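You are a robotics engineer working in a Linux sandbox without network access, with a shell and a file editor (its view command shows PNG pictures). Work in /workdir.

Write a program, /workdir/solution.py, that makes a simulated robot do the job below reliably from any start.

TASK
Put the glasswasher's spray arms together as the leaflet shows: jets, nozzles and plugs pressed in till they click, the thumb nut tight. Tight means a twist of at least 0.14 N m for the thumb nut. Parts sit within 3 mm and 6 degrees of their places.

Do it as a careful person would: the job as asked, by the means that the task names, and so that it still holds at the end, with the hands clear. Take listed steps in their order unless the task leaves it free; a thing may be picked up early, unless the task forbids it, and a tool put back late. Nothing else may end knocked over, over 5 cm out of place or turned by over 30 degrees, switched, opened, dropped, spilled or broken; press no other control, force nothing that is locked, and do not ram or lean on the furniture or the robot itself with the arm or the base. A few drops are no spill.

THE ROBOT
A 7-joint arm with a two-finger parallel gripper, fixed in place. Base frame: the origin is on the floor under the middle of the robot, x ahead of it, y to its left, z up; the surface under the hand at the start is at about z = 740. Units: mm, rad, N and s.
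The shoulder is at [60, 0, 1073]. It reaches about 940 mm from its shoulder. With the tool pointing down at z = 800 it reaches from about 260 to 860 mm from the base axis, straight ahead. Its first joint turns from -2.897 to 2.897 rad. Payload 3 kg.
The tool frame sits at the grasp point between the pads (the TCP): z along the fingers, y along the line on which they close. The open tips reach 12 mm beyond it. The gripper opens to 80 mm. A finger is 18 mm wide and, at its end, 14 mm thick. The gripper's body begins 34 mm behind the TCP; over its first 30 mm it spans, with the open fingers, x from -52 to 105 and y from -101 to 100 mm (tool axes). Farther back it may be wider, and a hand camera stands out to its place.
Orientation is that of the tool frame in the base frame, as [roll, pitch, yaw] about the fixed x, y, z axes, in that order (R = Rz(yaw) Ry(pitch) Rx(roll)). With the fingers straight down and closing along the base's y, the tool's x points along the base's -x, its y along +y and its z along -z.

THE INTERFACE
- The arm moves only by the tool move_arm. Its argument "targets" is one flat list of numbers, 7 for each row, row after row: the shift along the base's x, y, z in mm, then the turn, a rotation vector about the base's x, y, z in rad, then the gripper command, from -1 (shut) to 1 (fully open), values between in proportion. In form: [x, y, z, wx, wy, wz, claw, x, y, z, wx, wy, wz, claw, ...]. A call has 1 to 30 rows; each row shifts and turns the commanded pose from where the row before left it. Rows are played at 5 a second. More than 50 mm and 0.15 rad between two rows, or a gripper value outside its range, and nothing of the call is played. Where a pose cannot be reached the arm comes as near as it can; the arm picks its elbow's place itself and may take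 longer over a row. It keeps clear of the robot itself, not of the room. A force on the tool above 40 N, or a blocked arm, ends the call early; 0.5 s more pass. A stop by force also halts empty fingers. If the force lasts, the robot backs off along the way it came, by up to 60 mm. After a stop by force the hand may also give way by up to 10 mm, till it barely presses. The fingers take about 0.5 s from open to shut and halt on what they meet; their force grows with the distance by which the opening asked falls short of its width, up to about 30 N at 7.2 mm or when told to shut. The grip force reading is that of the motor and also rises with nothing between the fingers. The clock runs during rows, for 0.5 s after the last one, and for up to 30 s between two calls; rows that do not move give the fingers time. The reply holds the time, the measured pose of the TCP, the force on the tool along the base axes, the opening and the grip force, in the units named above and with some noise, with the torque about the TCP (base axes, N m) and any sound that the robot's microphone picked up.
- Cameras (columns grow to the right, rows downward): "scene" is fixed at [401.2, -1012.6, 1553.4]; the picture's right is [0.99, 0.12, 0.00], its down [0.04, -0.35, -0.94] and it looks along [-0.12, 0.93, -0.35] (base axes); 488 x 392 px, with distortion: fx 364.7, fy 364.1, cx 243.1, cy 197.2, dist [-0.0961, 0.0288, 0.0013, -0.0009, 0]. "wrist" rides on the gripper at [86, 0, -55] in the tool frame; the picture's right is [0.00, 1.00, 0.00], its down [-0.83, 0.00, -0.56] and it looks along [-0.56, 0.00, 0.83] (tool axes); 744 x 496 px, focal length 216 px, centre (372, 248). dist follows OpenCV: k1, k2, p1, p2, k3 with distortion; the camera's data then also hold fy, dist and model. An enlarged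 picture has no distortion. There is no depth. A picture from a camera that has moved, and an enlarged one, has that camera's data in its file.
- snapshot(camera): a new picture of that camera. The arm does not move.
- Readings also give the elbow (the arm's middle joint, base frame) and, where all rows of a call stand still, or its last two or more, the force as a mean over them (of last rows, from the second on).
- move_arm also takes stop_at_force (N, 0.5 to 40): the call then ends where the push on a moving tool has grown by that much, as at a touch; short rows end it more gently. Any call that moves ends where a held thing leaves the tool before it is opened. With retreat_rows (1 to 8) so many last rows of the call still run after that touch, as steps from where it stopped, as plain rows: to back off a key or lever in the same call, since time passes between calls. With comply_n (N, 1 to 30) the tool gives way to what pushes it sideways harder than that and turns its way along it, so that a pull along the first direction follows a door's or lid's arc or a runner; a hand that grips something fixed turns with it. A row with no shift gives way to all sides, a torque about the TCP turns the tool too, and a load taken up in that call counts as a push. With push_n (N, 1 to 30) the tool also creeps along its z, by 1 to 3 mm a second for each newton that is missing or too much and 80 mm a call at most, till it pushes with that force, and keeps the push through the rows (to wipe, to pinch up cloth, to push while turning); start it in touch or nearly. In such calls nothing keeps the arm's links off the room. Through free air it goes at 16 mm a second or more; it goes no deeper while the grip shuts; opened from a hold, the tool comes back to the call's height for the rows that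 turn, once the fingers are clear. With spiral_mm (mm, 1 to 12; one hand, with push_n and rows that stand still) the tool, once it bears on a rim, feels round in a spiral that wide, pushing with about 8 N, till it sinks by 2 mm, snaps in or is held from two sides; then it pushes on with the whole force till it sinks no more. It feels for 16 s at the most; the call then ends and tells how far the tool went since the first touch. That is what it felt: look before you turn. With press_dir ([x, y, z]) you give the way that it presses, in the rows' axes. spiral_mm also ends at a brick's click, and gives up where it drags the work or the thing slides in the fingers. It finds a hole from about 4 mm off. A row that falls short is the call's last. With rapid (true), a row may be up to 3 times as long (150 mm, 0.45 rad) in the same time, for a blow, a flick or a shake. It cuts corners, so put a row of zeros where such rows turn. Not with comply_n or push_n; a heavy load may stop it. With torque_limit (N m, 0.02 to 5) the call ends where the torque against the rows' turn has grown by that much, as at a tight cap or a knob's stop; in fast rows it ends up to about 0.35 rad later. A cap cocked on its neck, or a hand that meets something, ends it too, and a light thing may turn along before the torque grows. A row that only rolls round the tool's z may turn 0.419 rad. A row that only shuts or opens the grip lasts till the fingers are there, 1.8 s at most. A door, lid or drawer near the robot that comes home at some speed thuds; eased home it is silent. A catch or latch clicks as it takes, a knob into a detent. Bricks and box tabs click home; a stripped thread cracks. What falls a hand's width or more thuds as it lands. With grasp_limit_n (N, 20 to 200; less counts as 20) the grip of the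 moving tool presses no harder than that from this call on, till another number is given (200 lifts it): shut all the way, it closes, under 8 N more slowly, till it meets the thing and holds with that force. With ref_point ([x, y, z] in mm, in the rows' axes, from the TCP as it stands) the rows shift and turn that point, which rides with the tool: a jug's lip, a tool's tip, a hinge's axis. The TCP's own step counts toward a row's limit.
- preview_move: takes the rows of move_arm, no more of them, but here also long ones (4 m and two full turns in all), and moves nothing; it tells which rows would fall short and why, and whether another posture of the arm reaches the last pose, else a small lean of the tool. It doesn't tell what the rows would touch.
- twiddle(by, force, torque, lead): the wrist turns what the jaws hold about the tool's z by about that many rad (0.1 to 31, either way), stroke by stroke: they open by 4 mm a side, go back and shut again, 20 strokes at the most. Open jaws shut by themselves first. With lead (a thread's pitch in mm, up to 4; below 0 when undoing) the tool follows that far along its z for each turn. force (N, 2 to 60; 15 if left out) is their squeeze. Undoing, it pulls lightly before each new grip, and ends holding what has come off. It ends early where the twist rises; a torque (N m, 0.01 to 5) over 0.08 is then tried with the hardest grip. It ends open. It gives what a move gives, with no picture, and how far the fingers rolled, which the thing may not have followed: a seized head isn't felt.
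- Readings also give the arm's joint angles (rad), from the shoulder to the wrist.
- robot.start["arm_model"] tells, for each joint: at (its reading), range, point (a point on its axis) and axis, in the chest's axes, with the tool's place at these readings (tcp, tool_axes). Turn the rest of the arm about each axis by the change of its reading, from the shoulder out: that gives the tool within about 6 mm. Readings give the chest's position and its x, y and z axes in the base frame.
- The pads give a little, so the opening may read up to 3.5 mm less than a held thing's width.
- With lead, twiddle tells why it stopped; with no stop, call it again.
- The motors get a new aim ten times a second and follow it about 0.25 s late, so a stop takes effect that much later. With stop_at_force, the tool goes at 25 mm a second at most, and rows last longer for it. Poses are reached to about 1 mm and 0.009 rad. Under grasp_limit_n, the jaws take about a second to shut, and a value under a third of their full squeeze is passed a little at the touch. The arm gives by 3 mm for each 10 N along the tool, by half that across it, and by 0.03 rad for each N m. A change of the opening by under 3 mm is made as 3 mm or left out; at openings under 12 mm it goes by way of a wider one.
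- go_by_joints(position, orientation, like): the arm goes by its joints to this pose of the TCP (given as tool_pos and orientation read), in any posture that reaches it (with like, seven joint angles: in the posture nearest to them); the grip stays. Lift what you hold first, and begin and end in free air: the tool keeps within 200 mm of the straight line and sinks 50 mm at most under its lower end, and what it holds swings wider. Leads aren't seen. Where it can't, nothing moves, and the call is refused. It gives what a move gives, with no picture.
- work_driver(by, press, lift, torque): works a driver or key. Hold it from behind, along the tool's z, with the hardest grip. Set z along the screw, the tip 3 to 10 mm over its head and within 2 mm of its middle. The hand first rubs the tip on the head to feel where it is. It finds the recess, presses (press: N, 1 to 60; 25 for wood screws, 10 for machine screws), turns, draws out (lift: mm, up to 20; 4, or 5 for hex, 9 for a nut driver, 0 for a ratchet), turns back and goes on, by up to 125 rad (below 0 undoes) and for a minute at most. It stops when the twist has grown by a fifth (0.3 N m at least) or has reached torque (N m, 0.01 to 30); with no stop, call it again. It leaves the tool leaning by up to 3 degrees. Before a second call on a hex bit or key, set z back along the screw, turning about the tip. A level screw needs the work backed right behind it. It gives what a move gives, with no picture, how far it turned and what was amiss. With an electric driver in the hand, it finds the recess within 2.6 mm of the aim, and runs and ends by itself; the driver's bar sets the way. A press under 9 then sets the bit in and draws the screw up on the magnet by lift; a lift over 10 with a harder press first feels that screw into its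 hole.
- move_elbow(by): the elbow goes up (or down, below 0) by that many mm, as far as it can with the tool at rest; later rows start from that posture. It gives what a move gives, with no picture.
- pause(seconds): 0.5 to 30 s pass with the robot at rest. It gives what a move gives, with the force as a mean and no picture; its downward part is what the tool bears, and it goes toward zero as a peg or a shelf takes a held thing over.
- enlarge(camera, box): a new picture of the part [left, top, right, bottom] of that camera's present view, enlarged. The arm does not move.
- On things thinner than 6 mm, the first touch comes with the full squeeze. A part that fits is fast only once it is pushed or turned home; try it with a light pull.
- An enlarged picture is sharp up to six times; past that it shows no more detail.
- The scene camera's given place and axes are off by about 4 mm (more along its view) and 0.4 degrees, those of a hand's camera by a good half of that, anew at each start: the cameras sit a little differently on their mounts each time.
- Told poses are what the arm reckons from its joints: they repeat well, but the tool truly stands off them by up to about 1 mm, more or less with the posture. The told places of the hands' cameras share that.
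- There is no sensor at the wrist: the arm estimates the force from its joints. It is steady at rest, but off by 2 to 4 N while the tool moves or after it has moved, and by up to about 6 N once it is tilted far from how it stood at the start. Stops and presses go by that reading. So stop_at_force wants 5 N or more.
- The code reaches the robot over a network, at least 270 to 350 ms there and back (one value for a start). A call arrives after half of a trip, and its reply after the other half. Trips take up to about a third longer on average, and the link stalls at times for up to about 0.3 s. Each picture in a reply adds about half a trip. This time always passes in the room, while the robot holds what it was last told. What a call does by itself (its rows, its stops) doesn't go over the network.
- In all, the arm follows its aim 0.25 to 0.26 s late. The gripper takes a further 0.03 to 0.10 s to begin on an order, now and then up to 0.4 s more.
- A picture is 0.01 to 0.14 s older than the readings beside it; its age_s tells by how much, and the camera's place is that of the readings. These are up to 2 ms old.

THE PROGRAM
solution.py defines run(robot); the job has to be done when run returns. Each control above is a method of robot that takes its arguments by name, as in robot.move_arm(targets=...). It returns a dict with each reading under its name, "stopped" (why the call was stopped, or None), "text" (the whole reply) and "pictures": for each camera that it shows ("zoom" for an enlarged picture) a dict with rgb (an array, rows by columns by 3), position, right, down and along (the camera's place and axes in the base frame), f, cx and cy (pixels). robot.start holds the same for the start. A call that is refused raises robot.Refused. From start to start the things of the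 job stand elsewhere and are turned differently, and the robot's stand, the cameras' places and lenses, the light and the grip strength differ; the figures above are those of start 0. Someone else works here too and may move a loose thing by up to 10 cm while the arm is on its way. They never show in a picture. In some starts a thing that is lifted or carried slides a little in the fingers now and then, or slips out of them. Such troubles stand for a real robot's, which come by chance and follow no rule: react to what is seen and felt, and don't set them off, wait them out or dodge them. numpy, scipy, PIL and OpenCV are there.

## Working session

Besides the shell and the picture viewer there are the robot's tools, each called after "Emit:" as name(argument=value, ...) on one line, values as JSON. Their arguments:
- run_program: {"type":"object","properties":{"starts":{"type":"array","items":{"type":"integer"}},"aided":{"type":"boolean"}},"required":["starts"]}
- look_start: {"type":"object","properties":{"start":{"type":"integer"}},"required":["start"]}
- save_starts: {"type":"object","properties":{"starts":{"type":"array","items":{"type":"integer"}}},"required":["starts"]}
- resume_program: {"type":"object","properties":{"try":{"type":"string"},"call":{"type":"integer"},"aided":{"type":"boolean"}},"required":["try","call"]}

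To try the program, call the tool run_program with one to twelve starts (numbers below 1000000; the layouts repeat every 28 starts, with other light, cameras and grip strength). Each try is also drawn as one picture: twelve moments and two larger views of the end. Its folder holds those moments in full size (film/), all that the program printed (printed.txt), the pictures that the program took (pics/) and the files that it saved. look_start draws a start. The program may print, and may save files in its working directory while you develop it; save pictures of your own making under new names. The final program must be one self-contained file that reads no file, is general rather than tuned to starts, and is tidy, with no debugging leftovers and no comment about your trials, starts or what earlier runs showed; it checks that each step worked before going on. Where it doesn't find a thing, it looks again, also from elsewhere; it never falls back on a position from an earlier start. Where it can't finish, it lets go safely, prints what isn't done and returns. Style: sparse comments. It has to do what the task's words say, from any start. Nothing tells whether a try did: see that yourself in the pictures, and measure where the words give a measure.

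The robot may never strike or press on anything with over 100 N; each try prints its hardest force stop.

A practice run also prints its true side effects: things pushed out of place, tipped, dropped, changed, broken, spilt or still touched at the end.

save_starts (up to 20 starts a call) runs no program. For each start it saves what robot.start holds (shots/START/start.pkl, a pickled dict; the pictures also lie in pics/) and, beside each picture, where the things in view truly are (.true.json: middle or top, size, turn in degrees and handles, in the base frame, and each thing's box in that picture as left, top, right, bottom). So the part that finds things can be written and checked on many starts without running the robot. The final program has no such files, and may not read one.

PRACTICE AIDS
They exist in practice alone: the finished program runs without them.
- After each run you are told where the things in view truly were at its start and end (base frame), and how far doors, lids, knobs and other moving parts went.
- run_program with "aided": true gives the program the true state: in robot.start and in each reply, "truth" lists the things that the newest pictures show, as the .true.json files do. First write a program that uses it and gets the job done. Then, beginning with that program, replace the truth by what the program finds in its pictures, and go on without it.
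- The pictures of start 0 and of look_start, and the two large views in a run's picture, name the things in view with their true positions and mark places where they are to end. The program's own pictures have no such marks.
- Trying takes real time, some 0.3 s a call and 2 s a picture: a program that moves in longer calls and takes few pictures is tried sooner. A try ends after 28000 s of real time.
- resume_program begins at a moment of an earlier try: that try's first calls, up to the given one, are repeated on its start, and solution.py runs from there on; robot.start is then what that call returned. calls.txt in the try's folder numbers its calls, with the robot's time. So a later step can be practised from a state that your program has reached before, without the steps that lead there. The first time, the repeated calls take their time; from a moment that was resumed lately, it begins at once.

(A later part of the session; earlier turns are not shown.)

```bash
cd /workdir; cat src/10_head.py src/70_find.py
```

```text
"""Assembles the glasswasher's spray arms with the wrist camera and the gripper."""
import copy
import itertools
from types import SimpleNamespace

import cv2
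import numpy as np
from scipy import ndimage
from scipy.spatial.transform import Rotation

UP = np.array([0.0, 0.0, 1.0])
CAMERA_AT = np.array([86.0, 0.0, -55.0])
CAMERA_AXES = np.array([[0.0, -0.829, -0.559], [1.0, 0.0, 0.0], [0.0, -0.559, 0.829]])


def unit(v):
    v = np.asarray(v, float)
    return v / (np.linalg.norm(v, axis=-1, keepdims=True) + 1e-12)


def norm(v):
    return np.linalg.norm(v, axis=-1)


def rot(v):
    return Rotation.from_rotvec(v).as_matrix()


def rotvec(m):
    return Rotation.from_matrix(m).as_rotvec()


def rot_z(a):
    return rot(np.multiply.outer(a, UP))


def heading(a):
    return np.stack([np.cos(a), np.sin(a), 0 * np.asarray(a, float)], -1)


def bearing(v):
    v = np.asarray(v)
    return np.arctan2(v[..., 1], v[..., 0])


def wrap(a, period=2 * np.pi):
    return (a + period / 2) % period - period / 2


def at_height(p, z):
    return np.array([p[0], p[1], z], float)


def frame_about(axis):
    side = unit(np.cross(axis, UP if abs(axis[2]) < 0.9 else [1.0, 0.0, 0.0]))
    return np.column_stack([side, np.cross(axis, side), axis])


def turn_onto(a, b):
    """The least rotation that takes the direction a to b."""
    return rot(unit(np.cross(a, b)) * np.arccos(np.clip(a @ b, -1, 1)))


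def roll_pitch_yaw(R):
    yaw = bearing(R[:, 0])
    rest = rot_z(-yaw) @ R
    return np.array([np.arctan2(-rest[1, 2], rest[1, 1]), np.arctan2(-rest[2, 0], rest[0, 0]), yaw])


def tool_frame(yaw, tilt=0.0):
    """Fingers down with the camera facing yaw; a positive tilt raises the camera."""
    return rot_z(yaw) @ rot(np.multiply.outer(tilt, [0.0, 1.0, 0.0])) @ np.diag([-1.0, 1.0, -1.0])


FREE_POSE = np.array([8.0, 8.0, 8.0, 0.6, 0.6, 0.6])


def balance(view, pixels):
    """Sets the colour gains so that these neutral pixels come out as a grey of 1."""
    view.lens.gain = (1 / np.maximum(np.median(pixels.reshape(-1, 3), axis=0), 1)).astype(np.float32)
    view.maps.clear()


def correlate(field, grid, points, weights, yaw):
    """The weighted sum of the field under a pattern of points, for every place of the pattern."""
    cells = np.rint(points[:, :2] @ rot_z(yaw - grid.yaw)[:2, :2].T / grid.step).astype(int)
    half = np.abs(cells).max(0) + 1
    kernel = np.zeros(2 * half[::-1] + 1, np.float32)
    np.add.at(kernel, (cells[:, 1] + half[1], cells[:, 0] + half[0]), weights)
    return cv2.filter2D(field.astype(np.float32), -1, kernel, borderType=cv2.BORDER_CONSTANT)


def peaks(scores, count, apart):
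    """The best places in a stack of score maps, as (score, layer, cell)."""
    best, layer, found = scores.max(0), scores.argmax(0), []
    for _ in range(count):
        row, column = np.unravel_index(best.argmax(), best.shape)
        found.append((best[row, column], layer[row, column], (column, row)))
        cv2.circle(best, (int(column), int(row)), int(apart), -9.0, -1)
    return found


def colour_field(views, name, grid, z):
    free = [view.flatten("free", grid, z) for view in views]
    total = sum(np.minimum(view.flatten(name, grid, z), 1) * f for view, f in zip(views, free))
    return total / np.maximum(sum(free), min(2, len(views)))


def edge_field(views, grid, z):
    """Edge directions on the plane z as doubled angles, averaged over the views."""
    total, seen = np.zeros((2, *grid.shape), np.float32), 0
    for view in views:
        image = np.log(view.flatten("rgb", grid, z) + 0.2)
        free = cv2.erode(view.flatten("free", grid, z), np.ones((3, 3), np.uint8)) > 0.99
        gx, gy = cv2.Sobel(image, -1, 1, 0), cv2.Sobel(image, -1, 0, 1)
        total += np.stack([(gx * gx - gy * gy).sum(2), 2 * (gx * gy).sum(2)]) * free / ((gx * gx + gy * gy).sum(2) + 0.3)
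        seen = seen + free
    return [cv2.GaussianBlur(part / np.maximum(seen, min(2, len(views))), (0, 0), 0.7) for part in total]


def edge_scores(shape, views, grid, z, yaws):
    """How well the shape's upper edges lie on picture edges, at every place and yaw."""
    edges = shape.edges[shape.creases | (shape.edges[:, 3, 2] > 0.99)]
    heights = np.round(edges[:, 0, 2] / 2) * 2
    scores = np.zeros((len(yaws), *grid.shape), np.float32)
    for height in np.unique(heights):
        points, tangents = edges[heights == height, 0], edges[heights == height, 1]
        if len(points) > 0.1 * len(edges):
            cos, sin = edge_field(views, grid, z + points[:, 2].mean())
            for score, yaw in zip(scores, yaws):
                twice = 2 * (bearing(tangents) + yaw - grid.yaw)
                score -= correlate(cos, grid, points, np.cos(twice), yaw) + correlate(sin, grid, points, np.sin(twice), yaw)
    return scores / len(edges)


def find_trays(view, foot):
    grid, yaws = Grid(foot, 1150, 7.0), np.radians(np.arange(0, 180, 4))
    green = colour_field([view], "green", grid, TRAY_Z + 4)
    rim = TRAY.edges[TRAY.edges[:, 0, 2] > 0]
    points = np.vstack([rim[:, 0] - 9 * rim[:, 2], rim[:, 0] + 14 * rim[:, 2]])
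    scores = np.array([correlate(green, grid, points, np.repeat([1, -1], len(rim)) / len(rim), yaw) for yaw in yaws])
    trays = []
    for score, layer, cell in peaks(scores, 2, 220 / grid.step):
        pos, yaw = grid.world(cell, TABLE_Z), yaws[layer]
        if score > 0.55 and 250 < norm((pos - foot)[:2]) < 1000:
            trays.append(Thing(TRAY, pos, rot_z(yaw + np.pi * (heading(yaw + np.pi / 2) @ (pos - foot) < 0))))
            trays[-1].support = score
    return trays


def ring_tone(thing, views):
    """The share of a ring's shown face that has its colour; a black face may gleam, so there the wall counts too."""
    shape, out, shares = thing.shape, heading(np.arange(16) * np.pi / 8), []
    face = out * (shape.radius + shape.bore) / 2
    zones = [(face, -UP), (face + shape.high * UP, UP), (shape.radius * out + shape.high / 2 * UP, out)]
    for view in views:
        tones = []
        for points, normals in zones[:3 if shape.colour == "black" else 2]:
            facing = (unit(thing.local(view.eye) - points) * normals).sum(1) > 0.1
            points = thing.world(points[facing & view.sees(thing.world(points))])
            tones += [view.sample(shape.colour, view.project(points)).clip(0, 1).mean()] if len(points) else []
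        shares += [max(tones)] if tones else []
    return np.mean(shares) if shares else 0.0


def resting(shape, spot, frames):
    """Where the origin of a part lies when it touches the ground at a spot."""
    return spot - np.outer((np.array(frames)[:, 2] @ skin(shape.blocks, 3.0).T).min(1), UP)


def flipped(thing):
    return Thing(thing.shape, thing.world(2 * thing.shape.blocks[0, :3]), thing.R @ np.diag([1.0, -1.0, -1.0]))


def find_bars(shape, views, grid, others, count=8):
    """Where a spray arm may lie in any way, from pairs of long edges that are level or slope."""
    heights, steps, lines = TABLE_Z + np.arange(12, 160, 4.0), np.arange(-120, 121, 15), []
    views, middle = [view.without_edges(others) for view in views], (np.array(grid.shape[::-1]) - 1) / 2
    fields = np.array([edge_field(views, grid, z) for z in heights])
    halves = np.rint(shape.blocks[0, 4:6] / grid.step).astype(int)
    for yaw in np.radians(np.arange(0, 180, 2)):
        turn = cv2.getRotationMatrix2D(tuple(middle), np.degrees(yaw - grid.yaw), 1)
        along = np.tensordot(-heading(2 * (yaw - grid.yaw))[:2].astype(np.float32), fields, (0, 1))
        along = np.array([cv2.warpAffine(layer, turn, grid.shape[::-1])[:, ::4].T for layer in along]).clip(0, 0.6)
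        pairs = np.max([np.sqrt(np.roll(along, half, 2) * np.roll(along, -half, 2)) for half in halves], 0)
        padded = np.pad(pairs, ((20, 20), (20, 20), (0, 0)))
        for pitch in np.arange(-0.6, 0.61, 0.05):
            offsets = 20 + np.rint(np.outer(steps, [np.sin(pitch) / 4, np.cos(pitch) / (4 * grid.step)])).astype(int)
            score = sum(padded[rise:rise + pairs.shape[0], run:run + pairs.shape[1]] for rise, run in offsets)
            layer, column, row = np.unravel_index(score.argmax(), score.shape)
            top = grid.world(cv2.invertAffineTransform(turn) @ [4 * column, row, 1], heights[layer])
            lines.append((score.max(), Thing(shape, top, rot_z(yaw) @ rot([0, -pitch, 0]))))
    bars = []
    for _, line in sorted(lines, key=lambda line: -line[0]):
        ends = line.world([[-90, 0, 0], [90, 0, 0]])
        if len(bars) < count and all(np.abs(bar.local(ends)[:, 1:]).max() > 14 for bar in bars):
            bars.append(line)
    return [Thing(shape, bar.world([shift, 0, -9] - way @ shape.blocks[0, :3]), bar.R @ way)
            for bar in bars for way in shape.ways for shift in (-20, 0, 20)]


def tumbled(start):
    """Poses of a thing that leans, or lies on its side or back, about where an upright one was tried."""
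    shape = start.shape
    return [Thing(shape, resting(shape, start.pos, [R])[0] - at_height(R @ shape.blocks[0, :3], 0), R)
            for R in start.R @ np.array(shape.ways)]


def find_level(shape, views, grid, heights, yaws=(0.0,), others=(), count=3):
    """The best match of a shape that rests near one of the heights, upright if that fits well; or None."""
    scores = np.concatenate([edge_scores(shape, views, grid, z, yaws) for z in heights])
    if shape.colour:
        face = heading(np.arange(24) * np.pi / 12) * (shape.radius + shape.bore) / 2
        tones = [correlate(colour_field(views, shape.colour, grid, z + shape.high), grid, face, 1 / 24, 0.0) for z in heights]
        scores = (np.maximum(scores, 0) + 0.1) * ramp(np.array(tones), 0.05, 0.55)
    starts = [Thing(shape, grid.world(cell, heights[layer // len(yaws)]), rot_z(yaws[layer % len(yaws)]))
              for score, layer, cell in peaks(scores, count, 12 / grid.step)]

    def weighed(thing, spread, penalty=0.0):
        fit(thing, views, (5, 3, 2, 1.5, 1), spread, others)
        if shape.ways:
            gap = distance_to([TABLE, *others], thing.world(skin(shape.blocks, 6.0)), 9.0).min()
            tone = ramp(ring_tone(thing, views), 0.1, 0.7) if shape.colour else 1.0
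            thing.support = thing.support * tone * (-4.5 - 4 * (shape in ARMS) < gap < 6) - penalty
        return thing

    def likeliest(*things):
        return max(things, key=lambda thing: thing.support)

    best = likeliest(*(weighed(start.copy(), level(10, 3, 0.1 if len(yaws) > 1 else 1e-5)) for start in starts))
    if shape.ways and best.support < 0.8:
        trials = sum(map(tumbled, starts[:3]), find_bars(shape, views, grid, others) if shape in ARMS else [])
        trials = sorted((fit(trial, views, (12, 8, 5, 3, 2), FREE_POSE, others) for trial in trials), key=lambda trial: -trial.support)
        best = likeliest(best, *(weighed(trial, FREE_POSE, 0.07) for trial in trials[:8]))
        if shape in ARMS:
            slid = [Thing(shape, best.world([shift, 0, 0]), best.R) for shift in (-24, -16, -8, 8, 16, 24)]
            best = likeliest(best, *(weighed(trial, FREE_POSE, 0.07) for trial in slid))
    if shape in (RINSE_ARM, NUT):
        best = likeliest(best, weighed(flipped(best), FREE_POSE, 0.07 * (best.axis[2] > -0.9)))
    elif shape.colour and best.axis[2] < 0:
        twin = flipped(best)
        best.pos, best.R = twin.pos, twin.R
    return best if best.support > 0.3 else None


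def find_leaflet(views, middle, yaw):
    """The leaning card, from the bright foot line nearest the front."""
    grid, yaws = Grid(middle, (420, 260), 3.0, yaw), yaw + np.radians(np.arange(-20, 21, 1.5))
    foot = np.outer(np.linspace(-208, 208, 120), [1.0, 0.0])
    steps = []
    for view in views:
        light = cv2.dilate(np.log(view.flatten("grey", grid, TABLE_Z + 2) + 0.2), np.ones((2, 2), np.uint8))
        free = cv2.erode(view.flatten("free", grid, TABLE_Z + 2), np.ones((13, 3), np.uint8)) > 0.99
        front = np.roll(ndimage.median_filter(light, (7, 1)), 5, 0)
        behind = np.roll(ndimage.median_filter(light, (5, 1)), -3, 0)
        green = cv2.dilate(view.flatten("green", grid, TABLE_Z + 2), np.ones((9, 3), np.uint8))
        steps.append(np.where(free, np.clip((behind - front) / 0.25, -1, 1) * (1 - green), np.nan))
    field = np.nan_to_num(np.fmin.reduce(steps))
    ends = np.outer(np.r_[-250:-220:3, 220:250:3], [1.0, 0.0])
    weights = np.r_[np.ones(len(foot)), -np.ones(len(ends))] / len(foot)
    scores = np.array([correlate(field, grid, np.vstack([foot, ends]), weights, y) for y in yaws])
    score, layer, cell = peaks(ndimage.uniform_filter1d(scores, 3, 1), 1, 1)[0]
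    if score > 0.4:
        return Thing(LEAFLET, grid.world(cell, TABLE_Z), rot_z(yaws[layer]) @ rot([np.pi / 2 - LEAFLET_LEAN, 0, 0]))
    return None


def find_heaps(views, grid):
    """Large blue patches, such as a cloth, as tall blocks."""
    blue = (colour_field(views, "blue", grid, TABLE_Z + 25) > 0.3).astype(np.uint8)
    blue = cv2.morphologyEx(blue, cv2.MORPH_OPEN, np.ones((int(55 / grid.step),) * 2, np.uint8))
    heaps = []
    for contour in cv2.findContours(blue, cv2.RETR_EXTERNAL, cv2.CHAIN_APPROX_SIMPLE)[0]:
        corner, size = np.reshape(cv2.boundingRect(contour), (2, 2))
        shape = Shape().block(size * grid.step / 2 + 15, 30, 0, 170)
        heaps.append(Thing(shape, grid.world(corner + size / 2, TABLE_Z), grid.axes))
    return heaps


START_AXES = np.vstack([heading(np.arange(n) * 2 * np.pi / n + tilt) * np.sin(tilt) + UP * np.cos(tilt)
                        for n, tilt in ((6, 0.7), (8, np.pi / 2), (5, 2.4))])


def fit_any_way(shape, middle, views, others):
    """The likeliest resting pose of a push-fit part whose head lies about middle."""
    coarse = Window(shape, middle, views, others, 2.0)
    rough = [coarse.fit(Thing(shape, middle - 5 * axis, frame_about(axis)), 4, FREE_POSE) for axis in START_AXES]
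    rough.sort(key=lambda part: -part.support)
    middle, probes, trials = head_middle(rough[0]), skin(shape.blocks, 3.0), []
    window = Window(shape, middle, views, others, 1.0)

    def judge(part, solids, bonus):
        gap = abs(distance_to(solids, part.world(probes), 9.0).min()) if solids else 0.0
        trials.append((np.log(1 - min(part.support, 0.999)) - bonus + 0.12 * max(gap - 1.2, 0), part))

    for part in rough[:4]:
        judge(window.fit(part, 6, FREE_POSE), [TABLE, *others], 0.0)
    for floor in (TABLE_Z, TRAY_Z, TRAY_Z + 7, RACK_Z):
        for axis, rise in ((UP, STEM), (-UP, shape.high)):
            if abs(floor + rise + 6 * axis[2] - middle[2]) < 9:
                part = Thing(shape, at_height(middle, floor + rise), frame_about(axis))
                judge(window.fit(part, 4, level(8, 0.15)), [TABLE, *others], 0.45)
    for rack in (thing for thing in others if thing.shape is RACK):
        for hole in rack.world(RACK.holes):
            if norm(hole + 7 * UP - middle) < 9:
                judge(window.fit(Thing(shape, hole), 3, level(1.5, 0.15)), [], 0.5)
    return min(trials, key=lambda trial: trial[0])[1]


def fit_held(start, view, side, others):
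    """The pose of a thing between the pads, where it may have slid down or swung about the closing line."""
    shape, trials = start.shape, []
    across = unit(np.cross(start.pos - view.eye, side))
    axes = np.column_stack([np.cross(side, across), side, across])
    # Size tells little about depth, so guesses that fix the depth come first.
    firm = [0.1, 1.0, 2.0, 0.005, 0.04 if shape.profile else 0.005, 0.005]
    free = [3.0, 2.0, 3.0, 0.05, 0.3, 0.05] if shape.profile else [2.5, 1.0, 2.5, 0.005, 0.08, 0.005]
    guesses = [(firm, slide, 0) for slide in (0, 2.5, 5, 8, 12) if shape not in ARMS]
    guesses += [(free, slide, swing) for swing in (0, 0.3, -0.3)[:3 if shape.profile else 1] for slide in (0, 4, 8, 12)]
    window = shape.profile and Window(shape, head_middle(start), [view], others, 0.8)
    for spread, slide, swing in guesses:
        guess = Thing(shape, start.pos - slide * UP, rot(swing * side) @ start.R)
        if window and spread is free:
            window.fit(guess, 15, spread, axes)
        trial = fit(Thing(shape.close, guess.pos, guess.R), [view], (3, 2, 1.2, 0.8, 0.6, 0.6), spread, others, axes)
        stray = abs((trial.pos - guess.pos) @ across) if spread is firm else 0.0
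        trials.append((trial.support - 0.004 * stray ** 2 - 0.003 * slide - 0.07 * (spread is free), trial))
        if trial.support > 0.86 and stray < 2:
            break
    best = max(trials, key=lambda trial: trial[0])[1]
    shown, whole = (len(visible_edges(best, view, things)[0]) for things in (others, ()))
    return best if best.support > (0.55 if shape.profile else 0.4) and shown > 0.5 * whole else None


def nearby(things, point, reach=50.0):
    return [thing for thing in things if thing is not TABLE and thing.distance(point) < reach]


def find_push_fits(shape, views, grid, others, count, top=44.0):
    """Parts of one colour, from where the views agree on that colour; the other things are left out."""
    heights = TABLE_Z + np.arange(2, top, 3.0)
    volume = np.array([colour_field(views, shape.colour, grid, z) for z in heights]) ** 2
    volume = ndimage.uniform_filter(volume, [3, *[int(1.3 * shape.radius / grid.step)] * 2], mode="constant")
    volume -= ndimage.uniform_filter(volume.max(0), int(70 / grid.step))
    solids, found = [thing for thing in others if thing.shape not in (TRAY, RACK, TABLE.shape, HUB, *ARMS)], []

    def estimate(middle, rest):
        shown, near = [view for view in views if view.sees(middle)], nearby(others + rest, middle)
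        part = fit_any_way(shape, middle, shown, near)
        probes, part.views = part.world(np.vstack([skin(shape.blocks, 3.0), 5 * UP])), shown
        rests = distance_to([TABLE, *near], probes, 9.0).min() < 4
        part.support *= len(shown) > 1 and rests and distance_to(solids + rest, probes, 1.0).min() > -3.5
        return part

    for score, layer, cell in peaks(volume, count + 14, 1.5 * shape.radius / grid.step):
        middle = grid.world(cell, heights[layer])
        sure = sum(part.support > 0.9 for part in found)
        if score > 0.1 and sure < count and len(found) < count + 2 and distance_to(solids + found, middle, 5.0) > 3:
            found += [part for part in [estimate(middle, found)] if part.support > 0.45]
    for k, part in enumerate(found):
        rest = found[:k] + found[k + 1:]
        if nearby(rest, head_middle(part), 32):
            found[k] = estimate(head_middle(part), rest)
    return sorted((part for part in found if part.support > 0.7), key=lambda part: -part.support)[:count]
```

```bash
cd /workdir; cat src/80_bench.py
```

```text
TOUR = ((0.0, 0.5, 430), (-1.4, 0.5, 420), (-1.4, -0.4, 200), (1.6, -0.4, 200), (1.6, 0.5, 420), (3.0, 0.3, 430))
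SCAN = ((0.0, 0.65), (-1.4, 0.6), (1.5, 0.6), (0.1, -0.35), (2.9, 0.45), (-0.7, 0.75), (0.7, 0.75), (0.0, 0.95))


def box(middle, half, yaw=0.0, height=40.0):
    return Thing(Shape().block(half, 0, 0, height), at_height(middle, TABLE_Z), rot_z(yaw))


class Bench:
    """What is known about the things on the table, and the looking that keeps it up to date."""

    def __init__(self, hand):
        self.hand, self.foot = hand, at_height(hand.arm.shoulder, 0)
        self.fixtures, self.trays, self.rack = [TABLE], [], None
        self.loose, self.wanted, self.missed_at = [], dict(KIT), None
        self.stand, self.mounted = None, []

    def placed(self, part):
        return part.moved(self.stand.pos, self.stand.R)

    def things(self, *but):
        every = self.fixtures + self.loose + [self.placed(part) for part in self.mounted]
        return [thing for thing in every if thing not in but]

    def carries(self, shape):
        return [part for part in self.mounted if part.shape is shape]

    def add_mounted(self, *parts):
        self.mounted += parts
        # The two arms have play between them, so only the upper one is followed.
        below = (WASH_ARM, JET, PLUG) if self.carries(RINSE_ARM) else ()
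        self.stand.shape = merged([part for part in self.mounted if part.shape not in below])

    def turn_mounted(self, parts, by):
        self.mounted = [part for part in self.mounted if part not in parts]
        self.add_mounted(*(part.moved(np.zeros(3), rot_z(by)) for part in parts))

    def free_to_turn(self, parts, by):
        corners = np.vstack([part.corners() for part in parts if part.shape in ARMS])
        swept = self.stand.world(corners @ rot_z(-np.linspace(0, by, 16)))
        return distance_to(self.fixtures + self.loose, swept, 10.0).min() > 3

    def covered(self, shape, reach):
        """The small loose parts of a shape that lie below the mounted arms, within reach of the spindle."""
        return [part for part in self.all_of(shape) if shape not in ARMS and self.carries(WASH_ARM)
                and part.pos[2] < TABLE_Z + 45 and norm((part.pos - self.stand.pos)[:2]) < reach]

    def all_of(self, shape):
        return [thing for thing in self.loose if thing.shape is shape]

    def missing(self, shape):
        return self.wanted[shape] - len(self.all_of(shape))

    def go_to_any(self, poses, obstacles=()):
        for pose in poses:
            try:
                self.hand.travel([*self.things(), *obstacles], *pose)
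                return True
            except Retry:
                continue
        return False

    def go_to_see(self, middle, yaw, slant, distance, obstacles=()):
        """Takes the camera to about that viewpoint, or to one near it that the arm can reach."""
        return self.go_to_any([sight_pose(middle, bearing(middle - self.foot) + yaw, slant + lean, distance * scale)
                               for lean, scale in ((0, 1), (0, 0.88), (-0.15, 1), (-0.15, 0.8), (0.15, 0.85))], obstacles)

    def find_both_trays(self):
        """Wide pictures from high up till two trays are seen side by side."""
        hand, trays, views = self.hand, [], []
        first = bearing(hand.pos - self.foot)
        ways = [way for way in first + 0.55 * np.arange(-6, 7) if abs(way) < 2.8]
        while ways:
            lead = bearing(trays[0].pos - self.foot) if trays else first
            way = ways.pop(int(np.argmin(np.abs(np.array(ways) - lead - 0.1))))
            if not self.go_to_any([(self.foot + radius * heading(way - lag) + height * UP, tool_frame(way, 0.05))
                                   for radius, height, lag in ((420, 1240, 0), (480, 1210, 0.15), (500, 1200, 0.45))]):
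                continue
            views.append(hand.look())
            balance(views[-1], views[-1].raw[465:])
            trays = sorted(trays + find_trays(views[-1], self.foot), key=lambda tray: -tray.support)
            for one, other in itertools.combinations(trays, 2):
                if 300 < norm(one.pos - other.pos) < 800 and abs(wrap(one.yaw - other.yaw)) < 0.5:
                    return views[-1], sorted([one, other], key=lambda tray: wrap(bearing(tray.pos - self.foot) - way))
        raise GiveUp("the two trays were not found")

    def survey(self):
        hand = self.hand
        wide, (parts_tray, arms_tray) = self.find_both_trays()
        between, yaw, back = (parts_tray.pos + arms_tray.pos) / 2, parts_tray.yaw, parts_tray.R[:, 1]
        wides, centres, hub, leaflet = [wide], [], None, None
        for middle, turn in (((between + arms_tray.pos) / 2, 0.0), (between, -0.7), (between, 0.7)):
            if not (hub and leaflet) and self.go_to_see(middle, turn, 0.3, 540):
                wides.append(hand.look())
                centres.append(hand.look(box(between + 110 * back, 260, yaw).corners()))
                hub = find_level(HUB, centres + wides, Grid(between, 300, 2.5, yaw), [TABLE_Z])
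                leaflet = find_leaflet(centres + wides, between + 220 * back + 100 * parts_tray.R[:, 0], yaw)
        if not hub:
            raise GiveUp("the hub was not found")
        arm_views = [hand.look(box(arms_tray.pos, (150, 190), arms_tray.yaw).corners()), *wides]
        self.stand = hub
        self.add_mounted(Thing(HUB, np.zeros(3)))
        self.fixtures += [leaflet] * bool(leaflet) + find_heaps(wides, Grid(between + 200 * back, (700, 450), 6, yaw))
        rack = find_level(RACK, wides, Grid(parts_tray.pos, (170, 220), 3, yaw), [RACK_Z], yaw + np.radians(range(-10, 11, 2)))
        far, near, holes = [], [], rack.pos if rack else parts_tray.world(RACK_IN_TRAY)
        for turn, slant, distance in TOUR:
            if distance > 300 and self.go_to_see(parts_tray.pos, turn, slant, distance):
                far.append(hand.look(box(parts_tray.pos, (205, 250), yaw).corners()))
            elif distance < 300 and self.go_to_see(holes, turn, slant, distance):
                near.append(hand.look(box(holes, (130, 100), yaw).corners()))
        yaws = yaw + np.radians(np.r_[-10:11:2, 170:191:2])
        racks = (find_level(RACK, [view], Grid(parts_tray.pos, (170, 220), 2, yaw), [RACK_Z], yaws) for view in far)
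        self.rack = next(filter(None, racks), None)
        if not self.rack:
            raise GiveUp("the rack was not found")
        calibrate(hand.lens, far + near, self.rack)
        for view in centres + arm_views:
            view.mount(hand.lens.error)
        square = rot_z(yaw + wrap(self.rack.yaw - yaw, np.pi))
        self.trays = [fit(Thing(TRAY, self.rack.pos - square @ RACK_IN_TRAY, square), far + near, (3, 2, 1), level(1, spin=0.01)),
                      fit(arms_tray, arm_views, (12, 8, 5, 3, 2), level(15, spin=0.1))]
        self.fixtures += [self.rack, *self.trays]
        self.stand = find_level(self.stand.shape, centres, Grid(hub.pos, 110, 2), [TABLE_Z]) or hub
        self.gather(arm_views, box(arms_tray.pos, (200, 240), arms_tray.yaw), ARMS)
        self.gather(far + near, box(parts_tray.pos, (290, 320), yaw), [shape for shape in KIT if shape not in ARMS])
        for shape in KIT:
            self.search(shape)

    def gather(self, views, area, shapes, top=44.0):
        """Finds afresh the loose things of these shapes in an area."""
        half = area.shape.blocks[0, 3:5]
        self.loose = [thing for thing in self.loose
                      if thing.shape not in shapes or (np.abs(area.local(thing.pos)[:2]) > half - 15).any()]
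        for shape in shapes:
            if self.missing(shape) <= 0 or not views:
                continue
            others = self.things()
            if shape.profile:
                found = find_push_fits(shape, views, Grid(area.pos, half, 2, area.yaw), others, self.missing(shape), top)
            elif shape in ARMS:
                found = [find_level(shape, views, Grid(area.pos, half + 120, 2.5, area.yaw), [TRAY_Z - 2],
                                    np.radians(np.arange(0, 180, 1.5)), others)]
            else:
                found = [find_level(shape, views, Grid(area.pos, half + 25, 1.5, area.yaw), [TABLE_Z, TRAY_Z, RACK_Z],
                                    others=others, count=5)]
            self.loose += [thing for thing in found if thing and thing.support > (
                0.55 if shape not in ARMS else 0.5 if thing.axis[2] > 0.95 else 0.68)]

    def scan(self, middle, half, shapes=None):
        """Looks at an area from several sides and finds afresh what lies in it."""
        area, views = box(middle, half), []
        for turn, slant in SCAN:
            if len(views) < 4 and self.go_to_see(area.pos + 12 * UP, turn, slant, 120 + 1.15 * half):
                views.append(self.hand.look(area.corners()))
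        if len(views) > 1:
            self.follow_rack(views, area.pos, half + 30)
            top = 125.0 if shapes or middle[2] > RACK_Z + 25 else 44.0
            self.gather(views, area, shapes or [shape for shape in KIT if shape not in ARMS], top)

    def rescan(self, thing, half):
        self.scan(thing.pos, *((180, [thing.shape]) if thing.shape in ARMS else (half,)))

    def search(self, shape):
        """Looks over the table till no thing of this shape is missing."""
        places = [(self.missed_at, 170)] * (self.missed_at is not None)
        places += [(tray.pos + along * tray.R[:, 1], 200) for tray in self.trays[::-1 if shape in ARMS else 1] for along in (-90, 90)]
        places.insert(-2, (self.stand.pos, 230))
        if norm((places[0][0] - self.stand.pos)[:2]) < 260:
            places.insert(1, (self.stand.pos, 95))
        around = places[0][0] + 270 * heading(np.arange(6) * np.pi / 3)
        places += [(middle, 190) for middle in around if 300 < norm((middle - self.foot)[:2]) < 950]
        for middle, half in places:
            if self.missing(shape) > 0:
                known, self.loose = self.loose, self.loose[:]
                self.scan(middle, half, [shape])
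                self.loose += [thing for thing in known if thing not in self.loose and self.missing(shape) > 0
                               and all(norm(thing.pos - other.pos) > 15 for other in self.loose)]

    def follow_rack(self, views, point, reach):
        if self.rack.distance(point) < reach:
            others = [thing for thing in self.loose if self.rack.distance(thing.pos) < 60]
            trial = fit(self.rack.copy(), views, (4, 2.5, 1.5, 1), level(3, spin=0.02), others)
            if trial.support > 0.55:
                tray = self.trays[0]
                tray.pos, tray.R = trial.world(self.rack.local(tray.pos)), trial.R @ self.rack.R.T @ tray.R
                self.rack.pos, self.rack.R = trial.pos, trial.R

    def follow_loose(self, part, views):
        """Brings a loose thing's pose up to date from close pictures; False where it isn't as believed."""
        shape, others = part.shape, nearby(self.things(part), part.pos, 170 if part.shape in ARMS else 60)
        lean = 1e-5 if abs(part.axis[2]) > 0.99999 else 0.06
        if shape.profile:
            trial = Window(shape, head_middle(part), views, others, 0.7).fit(part.copy(), 6, level(2, 0.4, lean, lean))
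            good = trial.support > 0.75
        else:
            trial = fit(part.copy(), views, (5, 3, 2, 1.5, 1, 1), level(5, 0.7, 0.04 if shape in ARMS else lean, lean), others)
            good = trial.support > 0.5
        if good:
            part.pos, part.R, part.support = trial.pos, trial.R, trial.support
        return good

    def follow_stand(self, views, others=()):
        """Brings the pose of the hub, and of what is on it, up to date from close pictures."""
        stand, turning, best = self.stand, self.carries(WASH_ARM), None
        for turn in (0, 0.07, -0.07, 0.15, -0.15) if turning else (0,):
            trial = Thing(stand.shape, stand.pos, rot_z(stand.yaw + turn))
            fit(trial, views, (5, 3, 2, 1.5, 1, 0.8), level(4, 1.0, 0.1 if turning else 1e-5, 0.003), others)
            best = trial if best is None or trial.support > best.support else best
            if best.support > 0.6:
                break
        if best.support > 0.42:
            self.stand = best
        return best.support > 0.42

    def find_stand(self):
        """Finds the hub afresh after it has been moved or turned."""
        yaws = self.stand.yaw + (np.radians(np.arange(-90, 90, 2)) if self.carries(WASH_ARM) else np.zeros(1))
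        views, area = [], box(self.stand.pos, 210, height=130)
        for turn in (0.0, -1.3, 1.3):
            aside = 140 * heading(bearing(area.pos - self.foot) + turn + np.pi / 2) * bool(self.hand.load)
            if self.go_to_see(area.pos + aside + 70 * UP, turn, 0.4, 380):
                views.append(self.hand.look(area.corners()))
                found = find_level(self.stand.shape, views, Grid(area.pos, 290, 2.5), [TABLE_Z], yaws, count=5)
                if found and found.support > 0.45:
                    self.stand = found
                    return
        raise Retry("the hub was not found")
```

```bash
cd /workdir; cat src/90_job.py
```

```text
NUT_PITCH, NUT_TORQUE = 1.25, 0.22
NUDGES = ((0, 0), (2.5, 0), (-2.5, 0), (1.3, 2.2), (-1.3, -2.2), (-1.3, 2.2), (1.3, -2.2), (5, 0), (-5, 0))
ORDER = (BUSH, WASH_ARM, JET, PLUG, SPACER, RINSE_ARM, NOZZLE, WASHER, NUT)


class Job:
    """The handling of the parts, one after another."""

    def __init__(self, robot):
        self.hand = Hand(robot)
        self.bench = Bench(self.hand)
        self.chooser = Chooser(self.bench)
        self.plan, self.gripped, self.dead_ends, self.turned_by, self.doubts = None, None, 0, 0.0, []

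    def next_plan(self, shape, free):
        bench, plan = self.bench, None
        if not bench.all_of(shape):
            bench.search(shape)
        parts = bench.all_of(shape)
        if parts and not bench.covered(shape, 120):
            self.spread_arms()
            plan = self.chooser.choose(shape, free)
        if not plan and bench.covered(shape, 240):
            plan = self.uncover(bench.covered(shape, 240)[0])
        if plan:
            plan.spin = bench.stand.R.T @ plan.target.R
            return plan
        self.dead_ends += 1 if parts else 2
        if self.dead_ends > 6:
            raise GiveUp(f"there is no way to take the {shape.name}" if parts else f"no {shape.name} was found")
        if bench.all_of(shape):
            part = bench.all_of(shape)[self.dead_ends % len(bench.all_of(shape))]
            self.drag(part)
            bench.rescan(part, 90)
        elif bench.carries(WASH_ARM):
            self.turn_arms(0.8)
        raise Retry(f"the {shape.name} cannot be got at")

    def turn_arms(self, by, upper_alone=False):
        """Turns the arms on the spindle, or lifts the rinse arm off the square sleeve and sets it on again turned."""
        hand, bench = self.hand, self.bench
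        top = (bench.carries(RINSE_ARM) or bench.carries(WASH_ARM))[0]
        moving = [top, *bench.carries(NOZZLE)] if upper_alone else bench.mounted[1:]
        if not bench.free_to_turn(moving, by):
            return
        width, middle = top.shape.handle[1], 104.5 * UP
        frames = tool_frame(top.yaw + np.array([0, np.pi]))
        q = hand.arm.postures(np.tile(bench.stand.world(middle), (2, 1)), rot_z(bench.stand.yaw + by / 2) @ frames)[0]
        k = np.abs(q[:, 6]).argmin()
        hand.travel(bench.things(), bench.stand.world(middle) + 55 * UP, bench.stand.R @ frames[k], q[k])
        hand.grip(width + 14)
        if not bench.follow_stand([self.close_up(bench.placed(top), 110)]):
            bench.find_stand()
            raise Retry("the hub was moved")
        p, R = bench.stand.world(middle), rot_z(bench.stand.yaw) @ frames[k]
        if not hand.feel_to(p, R, step=4.0):
            raise Retry("the fingers met something")
        hand.grip(0)
        if upper_alone:
            hand.line(p + 20 * UP, step=3.0)
            for nudge in NUDGES:
                hand.line(p + 20 * UP + 0.5 * np.r_[nudge, 0], rot_z(by) @ R)
                if hand.feel_to(at_height(hand.pos, p[2] + 1), step=1.5, near=3.0):
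                    break
            bench.turn_mounted(moving, by)
        else:
            hand.line(p, rot_z(by) @ R)
            bench.stand.R, self.turned_by = rot_z(by) @ bench.stand.R, wrap(self.turned_by + by, np.pi)
        hand.grip(width + 14)
        hand.rise(55)

    def uncover(self, part):
        """Swings both arms to one side of a part beneath them, and gives a plan to take it out."""
        bench = self.bench
        if any(abs(wrap(upper.yaw, np.pi)) > 1 for upper in bench.carries(RINSE_ARM)):
            self.turn_arms(np.pi / 2, upper_alone=True)
        by = wrap(bearing(part.pos - bench.stand.pos) + np.pi / 2 - bench.stand.yaw, np.pi)
        if abs(by) > 0.15:
            self.turn_arms(by)
        bench.rescan(part, 80)
        return next(filter(None, map(self.chooser.aside, bench.covered(part.shape, 240))), None)

    def spread_arms(self):
        """Turns the arms back, and sets the rinse arm crosswise again."""
        if abs(self.turned_by) > 0.1:
            self.turn_arms(-self.turned_by)
        if any(abs(wrap(upper.yaw, np.pi)) < 1 for upper in self.bench.carries(RINSE_ARM)):
            self.turn_arms(-np.pi / 2, upper_alone=True)

    def drag(self, part):
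        """Slides a part along under the shut fingertips."""
        hand, slide = self.hand, self.chooser.slide(part)
        if slide:
            top, shift, (place, R, q) = slide
            hand.aim_claw(0)
            hand.travel(self.bench.things(), top + place + 35 * UP, R, q)
            hand.feel_to(top + place + 3 * UP, R)
            rest = hand.force[2]
            for _ in range(7):
                if hand.force[2] - rest < 4.5:
                    hand.play(-UP[None])
            hand.line(hand.pos + shift, step=4.0, stop_at_force=15.0)
            hand.line(hand.pos + 20 * UP, step=7.0)
            hand.rise(35)

    def close_up(self, thing, reach):
        return self.hand.look(thing.pos + 8 * thing.axis + skin([[0, 0, 0, reach, reach, 16, 0]], 2 * reach))

    def take_pose(self, height):
        plan = self.plan
        return plan.part.world(plan.take_at) + height * UP, plan.part.R @ plan.take_turn

    def take(self):
        hand, bench, part, grip = self.hand, self.bench, self.plan.part, self.plan.grip
        reach = 150 if part.shape in ARMS else 42
        hand.travel(bench.things(), *self.take_pose(HOVER), self.plan.take_q)
        hand.grip(grip.width + 6)
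        bench.missed_at, views = part.pos, [self.close_up(part, reach)]
        bench.follow_rack(views, part.pos, 25)
        if part.shape.profile:
            shown = part.views + views
            rival = fit_any_way(part.shape, head_middle(part), shown, nearby(bench.things(part), part.pos))
            if rival.support > 0.85 and rival.axis @ part.axis < np.cos(0.12):
                part.pos, part.R, part.views = rival.pos, rival.R, shown
                raise Retry("the part lies otherwise")
        for height in (24, 0):
            if not bench.follow_loose(part, views):
                hand.line(*self.take_pose(HOVER), 20.0)
                bench.rescan(part, 130)
                raise Retry("the part is not where it was")
            if not hand.feel_to(*self.take_pose(height), step=4.0 if height else 2.5, near=2.5):
                raise Retry("the fingers met something")
            if height:
                views.append(self.close_up(part, reach))
        self.gripped = self.plan.held.copy()
        self.gripped.pos += (self.take_pose(0)[0] - hand.pos) @ hand.R * [1, 0, 1]
        hand.grip(0)
        if not -4.5 - 3 * (not grip.true) < hand.width - grip.width < 2.5:
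            raise Retry("the grip missed")
        bench.loose.remove(part)
        hand.load = self.gripped
        hand.line(hand.pos + 14 * UP, step=4.0)
        hand.check_load()
        hand.rise(HOVER - 14)
        hand.check_load()

    def look_past_load(self, points):
        """Measures how the thing sits between the pads, and gives the picture with the thing masked."""
        hand = self.hand
        hand.check_load()
        view = hand.look(np.vstack([points, hand.carried().corners(8)]), at_load=True)
        seen = fit_held(self.gripped.moved(hand.pos, hand.R), view, hand.R[:, 1], nearby(self.bench.things(), hand.pos, 120))
        if seen:
            hand.load = Thing(hand.load.shape, (seen.pos - hand.pos) @ hand.R, hand.R.T @ seen.R)
            hand.load.support = seen.support
        view.hide([hand.carried()], 1.0)
        return view

    def pose_over(self, target, height):
        """The tool pose that has the held thing straight above its target."""
        load, R = self.hand.load, target.R @ self.plan.held.R.T
        R = turn_onto(R @ load.axis, target.axis) @ R
        if load.shape in ARMS:
            R = rot_z(wrap(target.yaw - bearing(R @ load.R[:, 0]))) @ R
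        return target.pos + height * UP - R @ load.pos, R

    def let_go(self):
        """Opens as wide as there is room, and lifts the hand off without taking anything along."""
        hand = self.hand
        openings = max(self.plan.grip.width, hand.width + 1) + np.array([6, 10, 14, 18])
        things = nearby(self.bench.things(), hand.pos, 70)
        rooms = [slack(things, skin(fingers(wide).blocks, 3.5), hand.pos[None], hand.R[None], 3.0)[0] for wide in openings]
        hand.grip(openings[np.minimum.accumulate(rooms) > rooms[0] - 0.3].max())
        hand.load, start = None, hand.pos
        if not hand.feel_to(start + 18 * UP, near=5.0, tries=1):
            hand.line(start, step=3.0)
            hand.grip(hand.width + 10)
            hand.line(start + 18 * UP, step=5.0)
        hand.rise(37)

    def set_down(self, target, lift, posture):
        """Stands or lays the held thing on the ground or in a hole of the rack, and looks how it came to rest."""
        hand, bench = self.hand, self.bench
        hand.travel(bench.things(), *self.pose_over(target, HOVER), posture)
        hand.feel_to(*self.pose_over(target, 22))
        hand.check_load()
        if self.plan.grip.true:
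            view, on_rack = self.look_past_load(target.corners(35)), bench.rack.local(target.pos)
            bench.follow_rack([view], target.pos, 1)
            target.pos = bench.rack.world(on_rack)
        hand.feel_to(*self.pose_over(target, 11))
        hand.feel_to(*self.pose_over(target, lift - 0.5), step=1.5, force=6.0)
        hand.check_load()
        self.let_go()
        bench.missed_at = target.pos
        bench.rescan(target, 70)

    def put_back(self):
        plan = self.plan
        self.set_down(Thing(plan.part.shape, plan.part.pos, self.take_pose(0)[1] @ plan.held.R), 1.0, plan.take_q)

    def height_over(self, seat):
        return self.bench.stand.local(self.hand.carried().pos)[2] - seat.pos[2]

    def seat_pose(self, height, nudge=(0, 0)):
        """The tool pose that has the held thing that high over its seat."""
        stand, plan = self.bench.stand, self.plan
        p, R = self.pose_over(Thing(plan.seat.shape, stand.world(plan.seat.pos), stand.R @ plan.spin), height)
        side = unit(at_height(R[:, 1], 0))
        return p + nudge[0] * np.cross(UP, side) + nudge[1] * side, R

    def look_at_seat(self, earlier=()):
        bench, shape = self.bench, self.plan.seat.shape
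        reach = 48 if shape.profile else 150 if shape in ARMS else 75
        view = self.look_past_load(bench.stand.world(self.plan.seat.pos + skin([[0, 0, 0, reach, reach, 10, 0]], 2 * reach)))
        if not bench.follow_stand([*earlier, view]):
            self.hand.rise(40)
            bench.find_stand()
            raise Retry("the hub was moved")
        return view

    def lower_in(self, entry, nudge):
        """Lowers the held thing from just over its seat; tells whether it went in."""
        hand, plan, seat = self.hand, self.plan, self.plan.seat
        hand.line(*self.seat_pose(entry + 2.5, nudge), step=2.0)
        if seat.shape is NUT:
            hand.feel_to(*self.seat_pose(entry - 7, 0.6 * np.array(nudge)), step=1.0, force=6.0)
            return self.height_over(seat) < entry - 3.5
        if seat.shape.profile:
            # The rinse arm rocks on the sleeve and then springs, so a miss is felt only well below the seat.
            lever, rest = norm(seat.pos[:2]) / 125 * (seat.shape is NOZZLE), hand.force[2]
            hand.feel_to(*self.seat_pose(-1 - 6 * lever, nudge), step=1.5, force=8.0, near=3.0)
            sag = 5 * lever + 0.5 * lever ** 2 * max(hand.force[2] - rest, 0)
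            return self.height_over(seat) + sag < max(plan.lift + 1.5, 5.3)
        if hand.feel_to(*self.seat_pose(entry - 7, nudge), step=1.5, near=3.0, tries=1):
            hand.feel_to(*self.seat_pose(plan.lift), step=3.0, force=12.0)
        return self.height_over(seat) < max(plan.lift + 2.5, 5.0)

    def bring(self):
        """Lines the held thing up over its seat and lowers it in, feeling round after a miss."""
        hand, seat, nudges = self.hand, self.plan.seat, list(NUDGES)
        entry = STEM if seat.shape.profile else SPINDLE_TIP - seat.pos[2]
        p, R = self.seat_pose(entry + 40)
        spots = p + np.outer([70, -70, 0] if seat.shape in ARMS else [0], R[:, 1])
        reached = hand.arm.solve(spots, np.tile(R, (len(spots), 1, 1)), self.plan.put_q)[1]
        hand.travel(self.bench.things(), spots[reached.argmax()], R, self.plan.put_q)
        first = self.look_at_seat()
        hand.line(*self.seat_pose(entry + 25), step=12.0)
        for _ in range(len(nudges)):
            hand.feel_to(*self.seat_pose(entry + 5))
            self.look_at_seat([first])
            p, R = self.seat_pose(entry + 5)
            if norm(p - hand.pos) > 3 or norm(rotvec(R @ hand.R.T)) > 0.06:
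                continue
            inside = self.lower_in(entry, nudges.pop(0))
            hand.check_load()
            if inside and self.height_over(seat) < -2:
                hand.line(hand.pos - (self.height_over(seat) + 1) * UP, step=2.0)
            if inside:
                return
            hand.line(hand.pos + (entry + 5 - self.height_over(seat)) * UP, step=5.0)
        hand.rise(40)
        raise Retry(f"the {seat.shape.name} does not go into its place")

    def seated(self, seat, allowance):
        """Whether a fresh picture shows the part in its seat."""
        bench, shape = self.bench, seat.shape
        view = self.close_up(bench.placed(seat), 150 if shape in ARMS else 50)
        bench.follow_stand([view], [bench.placed(seat)])
        part = bench.placed(seat)
        others = nearby(bench.things(), part.pos, 170)
        if shape.profile:
            trial = Window(shape, head_middle(part), [view], others, 0.7).fit(part.copy(), 8, level(0.4, 3, 0.02, 0.02))
        else:
            trial = fit(part.copy(), [view], (4, 3, 2, 1.5, 1), level(1, 3, 0.1 if shape in ARMS else 1e-5), others)
            trial.support *= shape in ARMS or ring_tone(trial, [view]) > 0.15
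        return trial.support > (0.7 if shape.profile else 0.4) and norm(trial.pos - part.pos) < allowance

    def confirm(self, seat, allowance):
        """Makes sure that a part is in its seat, from other sides if need be."""
        bench, part = self.bench, self.bench.placed(seat)
        if self.seated(seat, allowance):
            return True
        obstacles = [Thing(Shape().block(160 if seat.shape in ARMS else 25, 0, 0, 100), part.pos)]
        return any(bench.go_to_see(part.pos, turn, 0.5, 330 if seat.shape in ARMS else 230, obstacles)
                   and self.seated(seat, allowance) for turn in (0.0, 1.5, -1.5))

    def poke(self, *spots):
        return self.chooser.planner.touch(self.bench.things(), spots, self.hand.q)

    def level_rinse_arm(self, pressed):
        """A push on one end can leave the rinse arm wedged askew; a touch on the other end frees it."""
        hand, bench = self.hand, self.bench
        spot = bench.stand.world(pressed.pos * [1, -0.76, 1] + 4 * UP)
        way = self.poke(spot)
        if way:
            goal, R = spot + way[0], way[1]
            hand.aim_claw(0)
            hand.travel(bench.things(), goal + 45 * UP, R, way[2])
            hand.feel_to(goal - 4.5 * UP, R, step=3.0, force=8.0)
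            hand.line(at_height(hand.pos, goal[2] + 20), step=7.0)
            hand.rise(35)

    def press_home(self, seat):
        """Pushes a part into its hole with the shut fingertips till it clicks."""
        hand, bench, top = self.hand, self.bench, seat.pos + (seat.shape.high + 1) * UP
        way = self.poke(bench.stand.world(top))
        if not way:
            return
        place, R, q = way
        hand.aim_claw(0)
        hover = (bench.things() + [bench.placed(seat)], bench.stand.world(top) + place + 30 * UP, R, q)
        hand.travel(*hover)
        if not self.confirm(seat, 5.0):
            raise Retry(f"the {seat.shape.name} is not in its hole")
        if norm(hand.pos - hover[1]) > 10:
            hand.travel(*hover)
        goal, clicks = bench.stand.world(top) + place, hand.clicks
        self.chooser.planner.failed.append((goal, R))
        hand.feel_to(goal + 4 * UP, R)
        rest, radius = hand.force, norm(seat.pos[:2])
        outward, floor = unit(at_height(goal - bench.stand.pos, 0)), goal[2] - 8 - 0.16 * radius * (seat.shape is NOZZLE)
        hand.line(goal, R, step=1.5)
        while hand.clicks == clicks and not hand.stopped and hand.force[2] - rest[2] < 33 and hand.pos[2] > floor:
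            # The push gives way sideways, and leans toward the spindle so that the hub does not tip.
            felt = hand.force - rest
            give = 0.05 * (at_height(felt, 0) - 0.15 * felt[2] * outward * (radius > 100))
            hand.play(np.tile(give - UP * (1.0 if felt[2] > 8 else 1.5), (2, 1)))
        hand.line(at_height(hand.pos, goal[2] + 4), step=3.0)
        hand.rise(40)

    def screw_down(self):
        """Turns the nut two turns at a time, setting the jaws square on it again in between."""
        hand = self.hand
        start, thread = hand.pos, self.height_over(self.plan.seat)
        for turns in range(2, 21, 2):
            hand.read(hand.robot.twiddle(by=4 * np.pi, torque=NUT_TORQUE, lead=NUT_PITCH))
            hand.aim_claw(max(hand.width, 2 * NUT.radius + 10))
            if hand.width < 2 * NUT.radius - 5:
                hand.grip(2 * NUT.radius)
                raise Retry("the thumb nut fell off")
            if "torque asked" in hand.text:
                return
            hand.line(start - min(NUT_PITCH * turns, thread - 2) * UP, step=3.0)
        self.doubts.append("the thumb nut did not come tight")

    def mount(self):
        hand, bench, seat = self.hand, self.bench, self.plan.seat
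        shape, clicks = seat.shape, hand.clicks
        self.bring()
        if shape is WASH_ARM:
            bench.stand.R = rot_z(hand.carried().yaw)
        bench.missed_at = bench.stand.world(seat.pos)
        if shape is NUT:
            self.screw_down()
        self.let_go()
        if shape.profile:
            for _ in range(3):
                if hand.clicks == clicks:
                    self.press_home(seat)
            if hand.clicks == clicks:
                self.doubts.append(f"a {shape.name} did not click")
        elif not self.confirm(seat, 3.0):
            bench.search(shape)
            if bench.all_of(shape):
                raise Retry(f"the {shape.name} fell off")
            self.doubts.append(f"the {shape.name} was not seen in its place")
        bench.add_mounted(seat)
        bench.wanted[shape] -= 1

    def recover(self):
        """Gets the hand clear after a failed attempt; what it holds firmly stays in it."""
        hand, bench = self.hand, self.bench
        if hand.load and hand.holds():
            return
        if hand.load:
            bench.missed_at = hand.lost_at
        elif hand.holds():
            hand.grip(hand.width + 8)
        hand.load = None
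        if hand.pos[2] < 880:
            hand.line(hand.pos + 20 * UP, step=7.0)
            hand.rise(45)
        if self.plan and bench.missing(self.plan.part.shape) > 0:
            bench.search(self.plan.part.shape)

    def fit_all(self, shape):
        hand, free, troubles, carried_troubles = self.hand, seats(shape), 0, 0
        while free:
            try:
                if not hand.load:
                    self.plan, carried_troubles = None, 0
                    self.plan = self.next_plan(shape, free)
                    self.take()
                if carried_troubles % 3 == 2:
                    self.put_back()
                elif self.plan.seat:
                    self.mount()
                    free.remove(self.plan.seat)
                    troubles, self.dead_ends = -1, 0
                    if shape is NOZZLE and norm(self.plan.seat.pos[:2]) > 100:
                        self.level_rinse_arm(self.plan.seat)
                else:
                    self.chooser.laid_at.append(self.plan.target.pos)
                    self.set_down(self.plan.target, self.plan.lift, self.plan.put_q)
                reason = f"the {shape.name} cannot be brought to its place"
            except (Retry, hand.robot.Refused) as trouble:
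                reason, carried_troubles = str(trouble), carried_troubles + 1
                if self.plan:
                    self.chooser.planner.shun(self.plan)
                self.recover()
            troubles += 1
            if troubles > 12:
                raise GiveUp(reason)

    def stand_back(self):
        """Lets go of whatever is held and takes the hand clear."""
        hand = self.hand
        if hand.load:
            try:
                self.put_back()
            except (Retry, hand.robot.Refused):
                hand.feel_to(at_height(hand.pos, TABLE_Z + 14))
                self.let_go()
        hand.rise(np.clip(1020 - hand.pos[2], 0, 150))


def run(robot):
    job = Job(robot)
    try:
        job.bench.survey()
        for shape in ORDER:
            job.fit_all(shape)
    except GiveUp as reason:
        left = ", ".join(f"{count} x {shape.name}" for shape, count in job.bench.wanted.items() if count)
        job.doubts.append(f"{reason}; not fitted: {left}")
    job.stand_back()
    print("Not done: " + "; ".join(job.doubts) if job.doubts else "The spray arms are assembled.")
```

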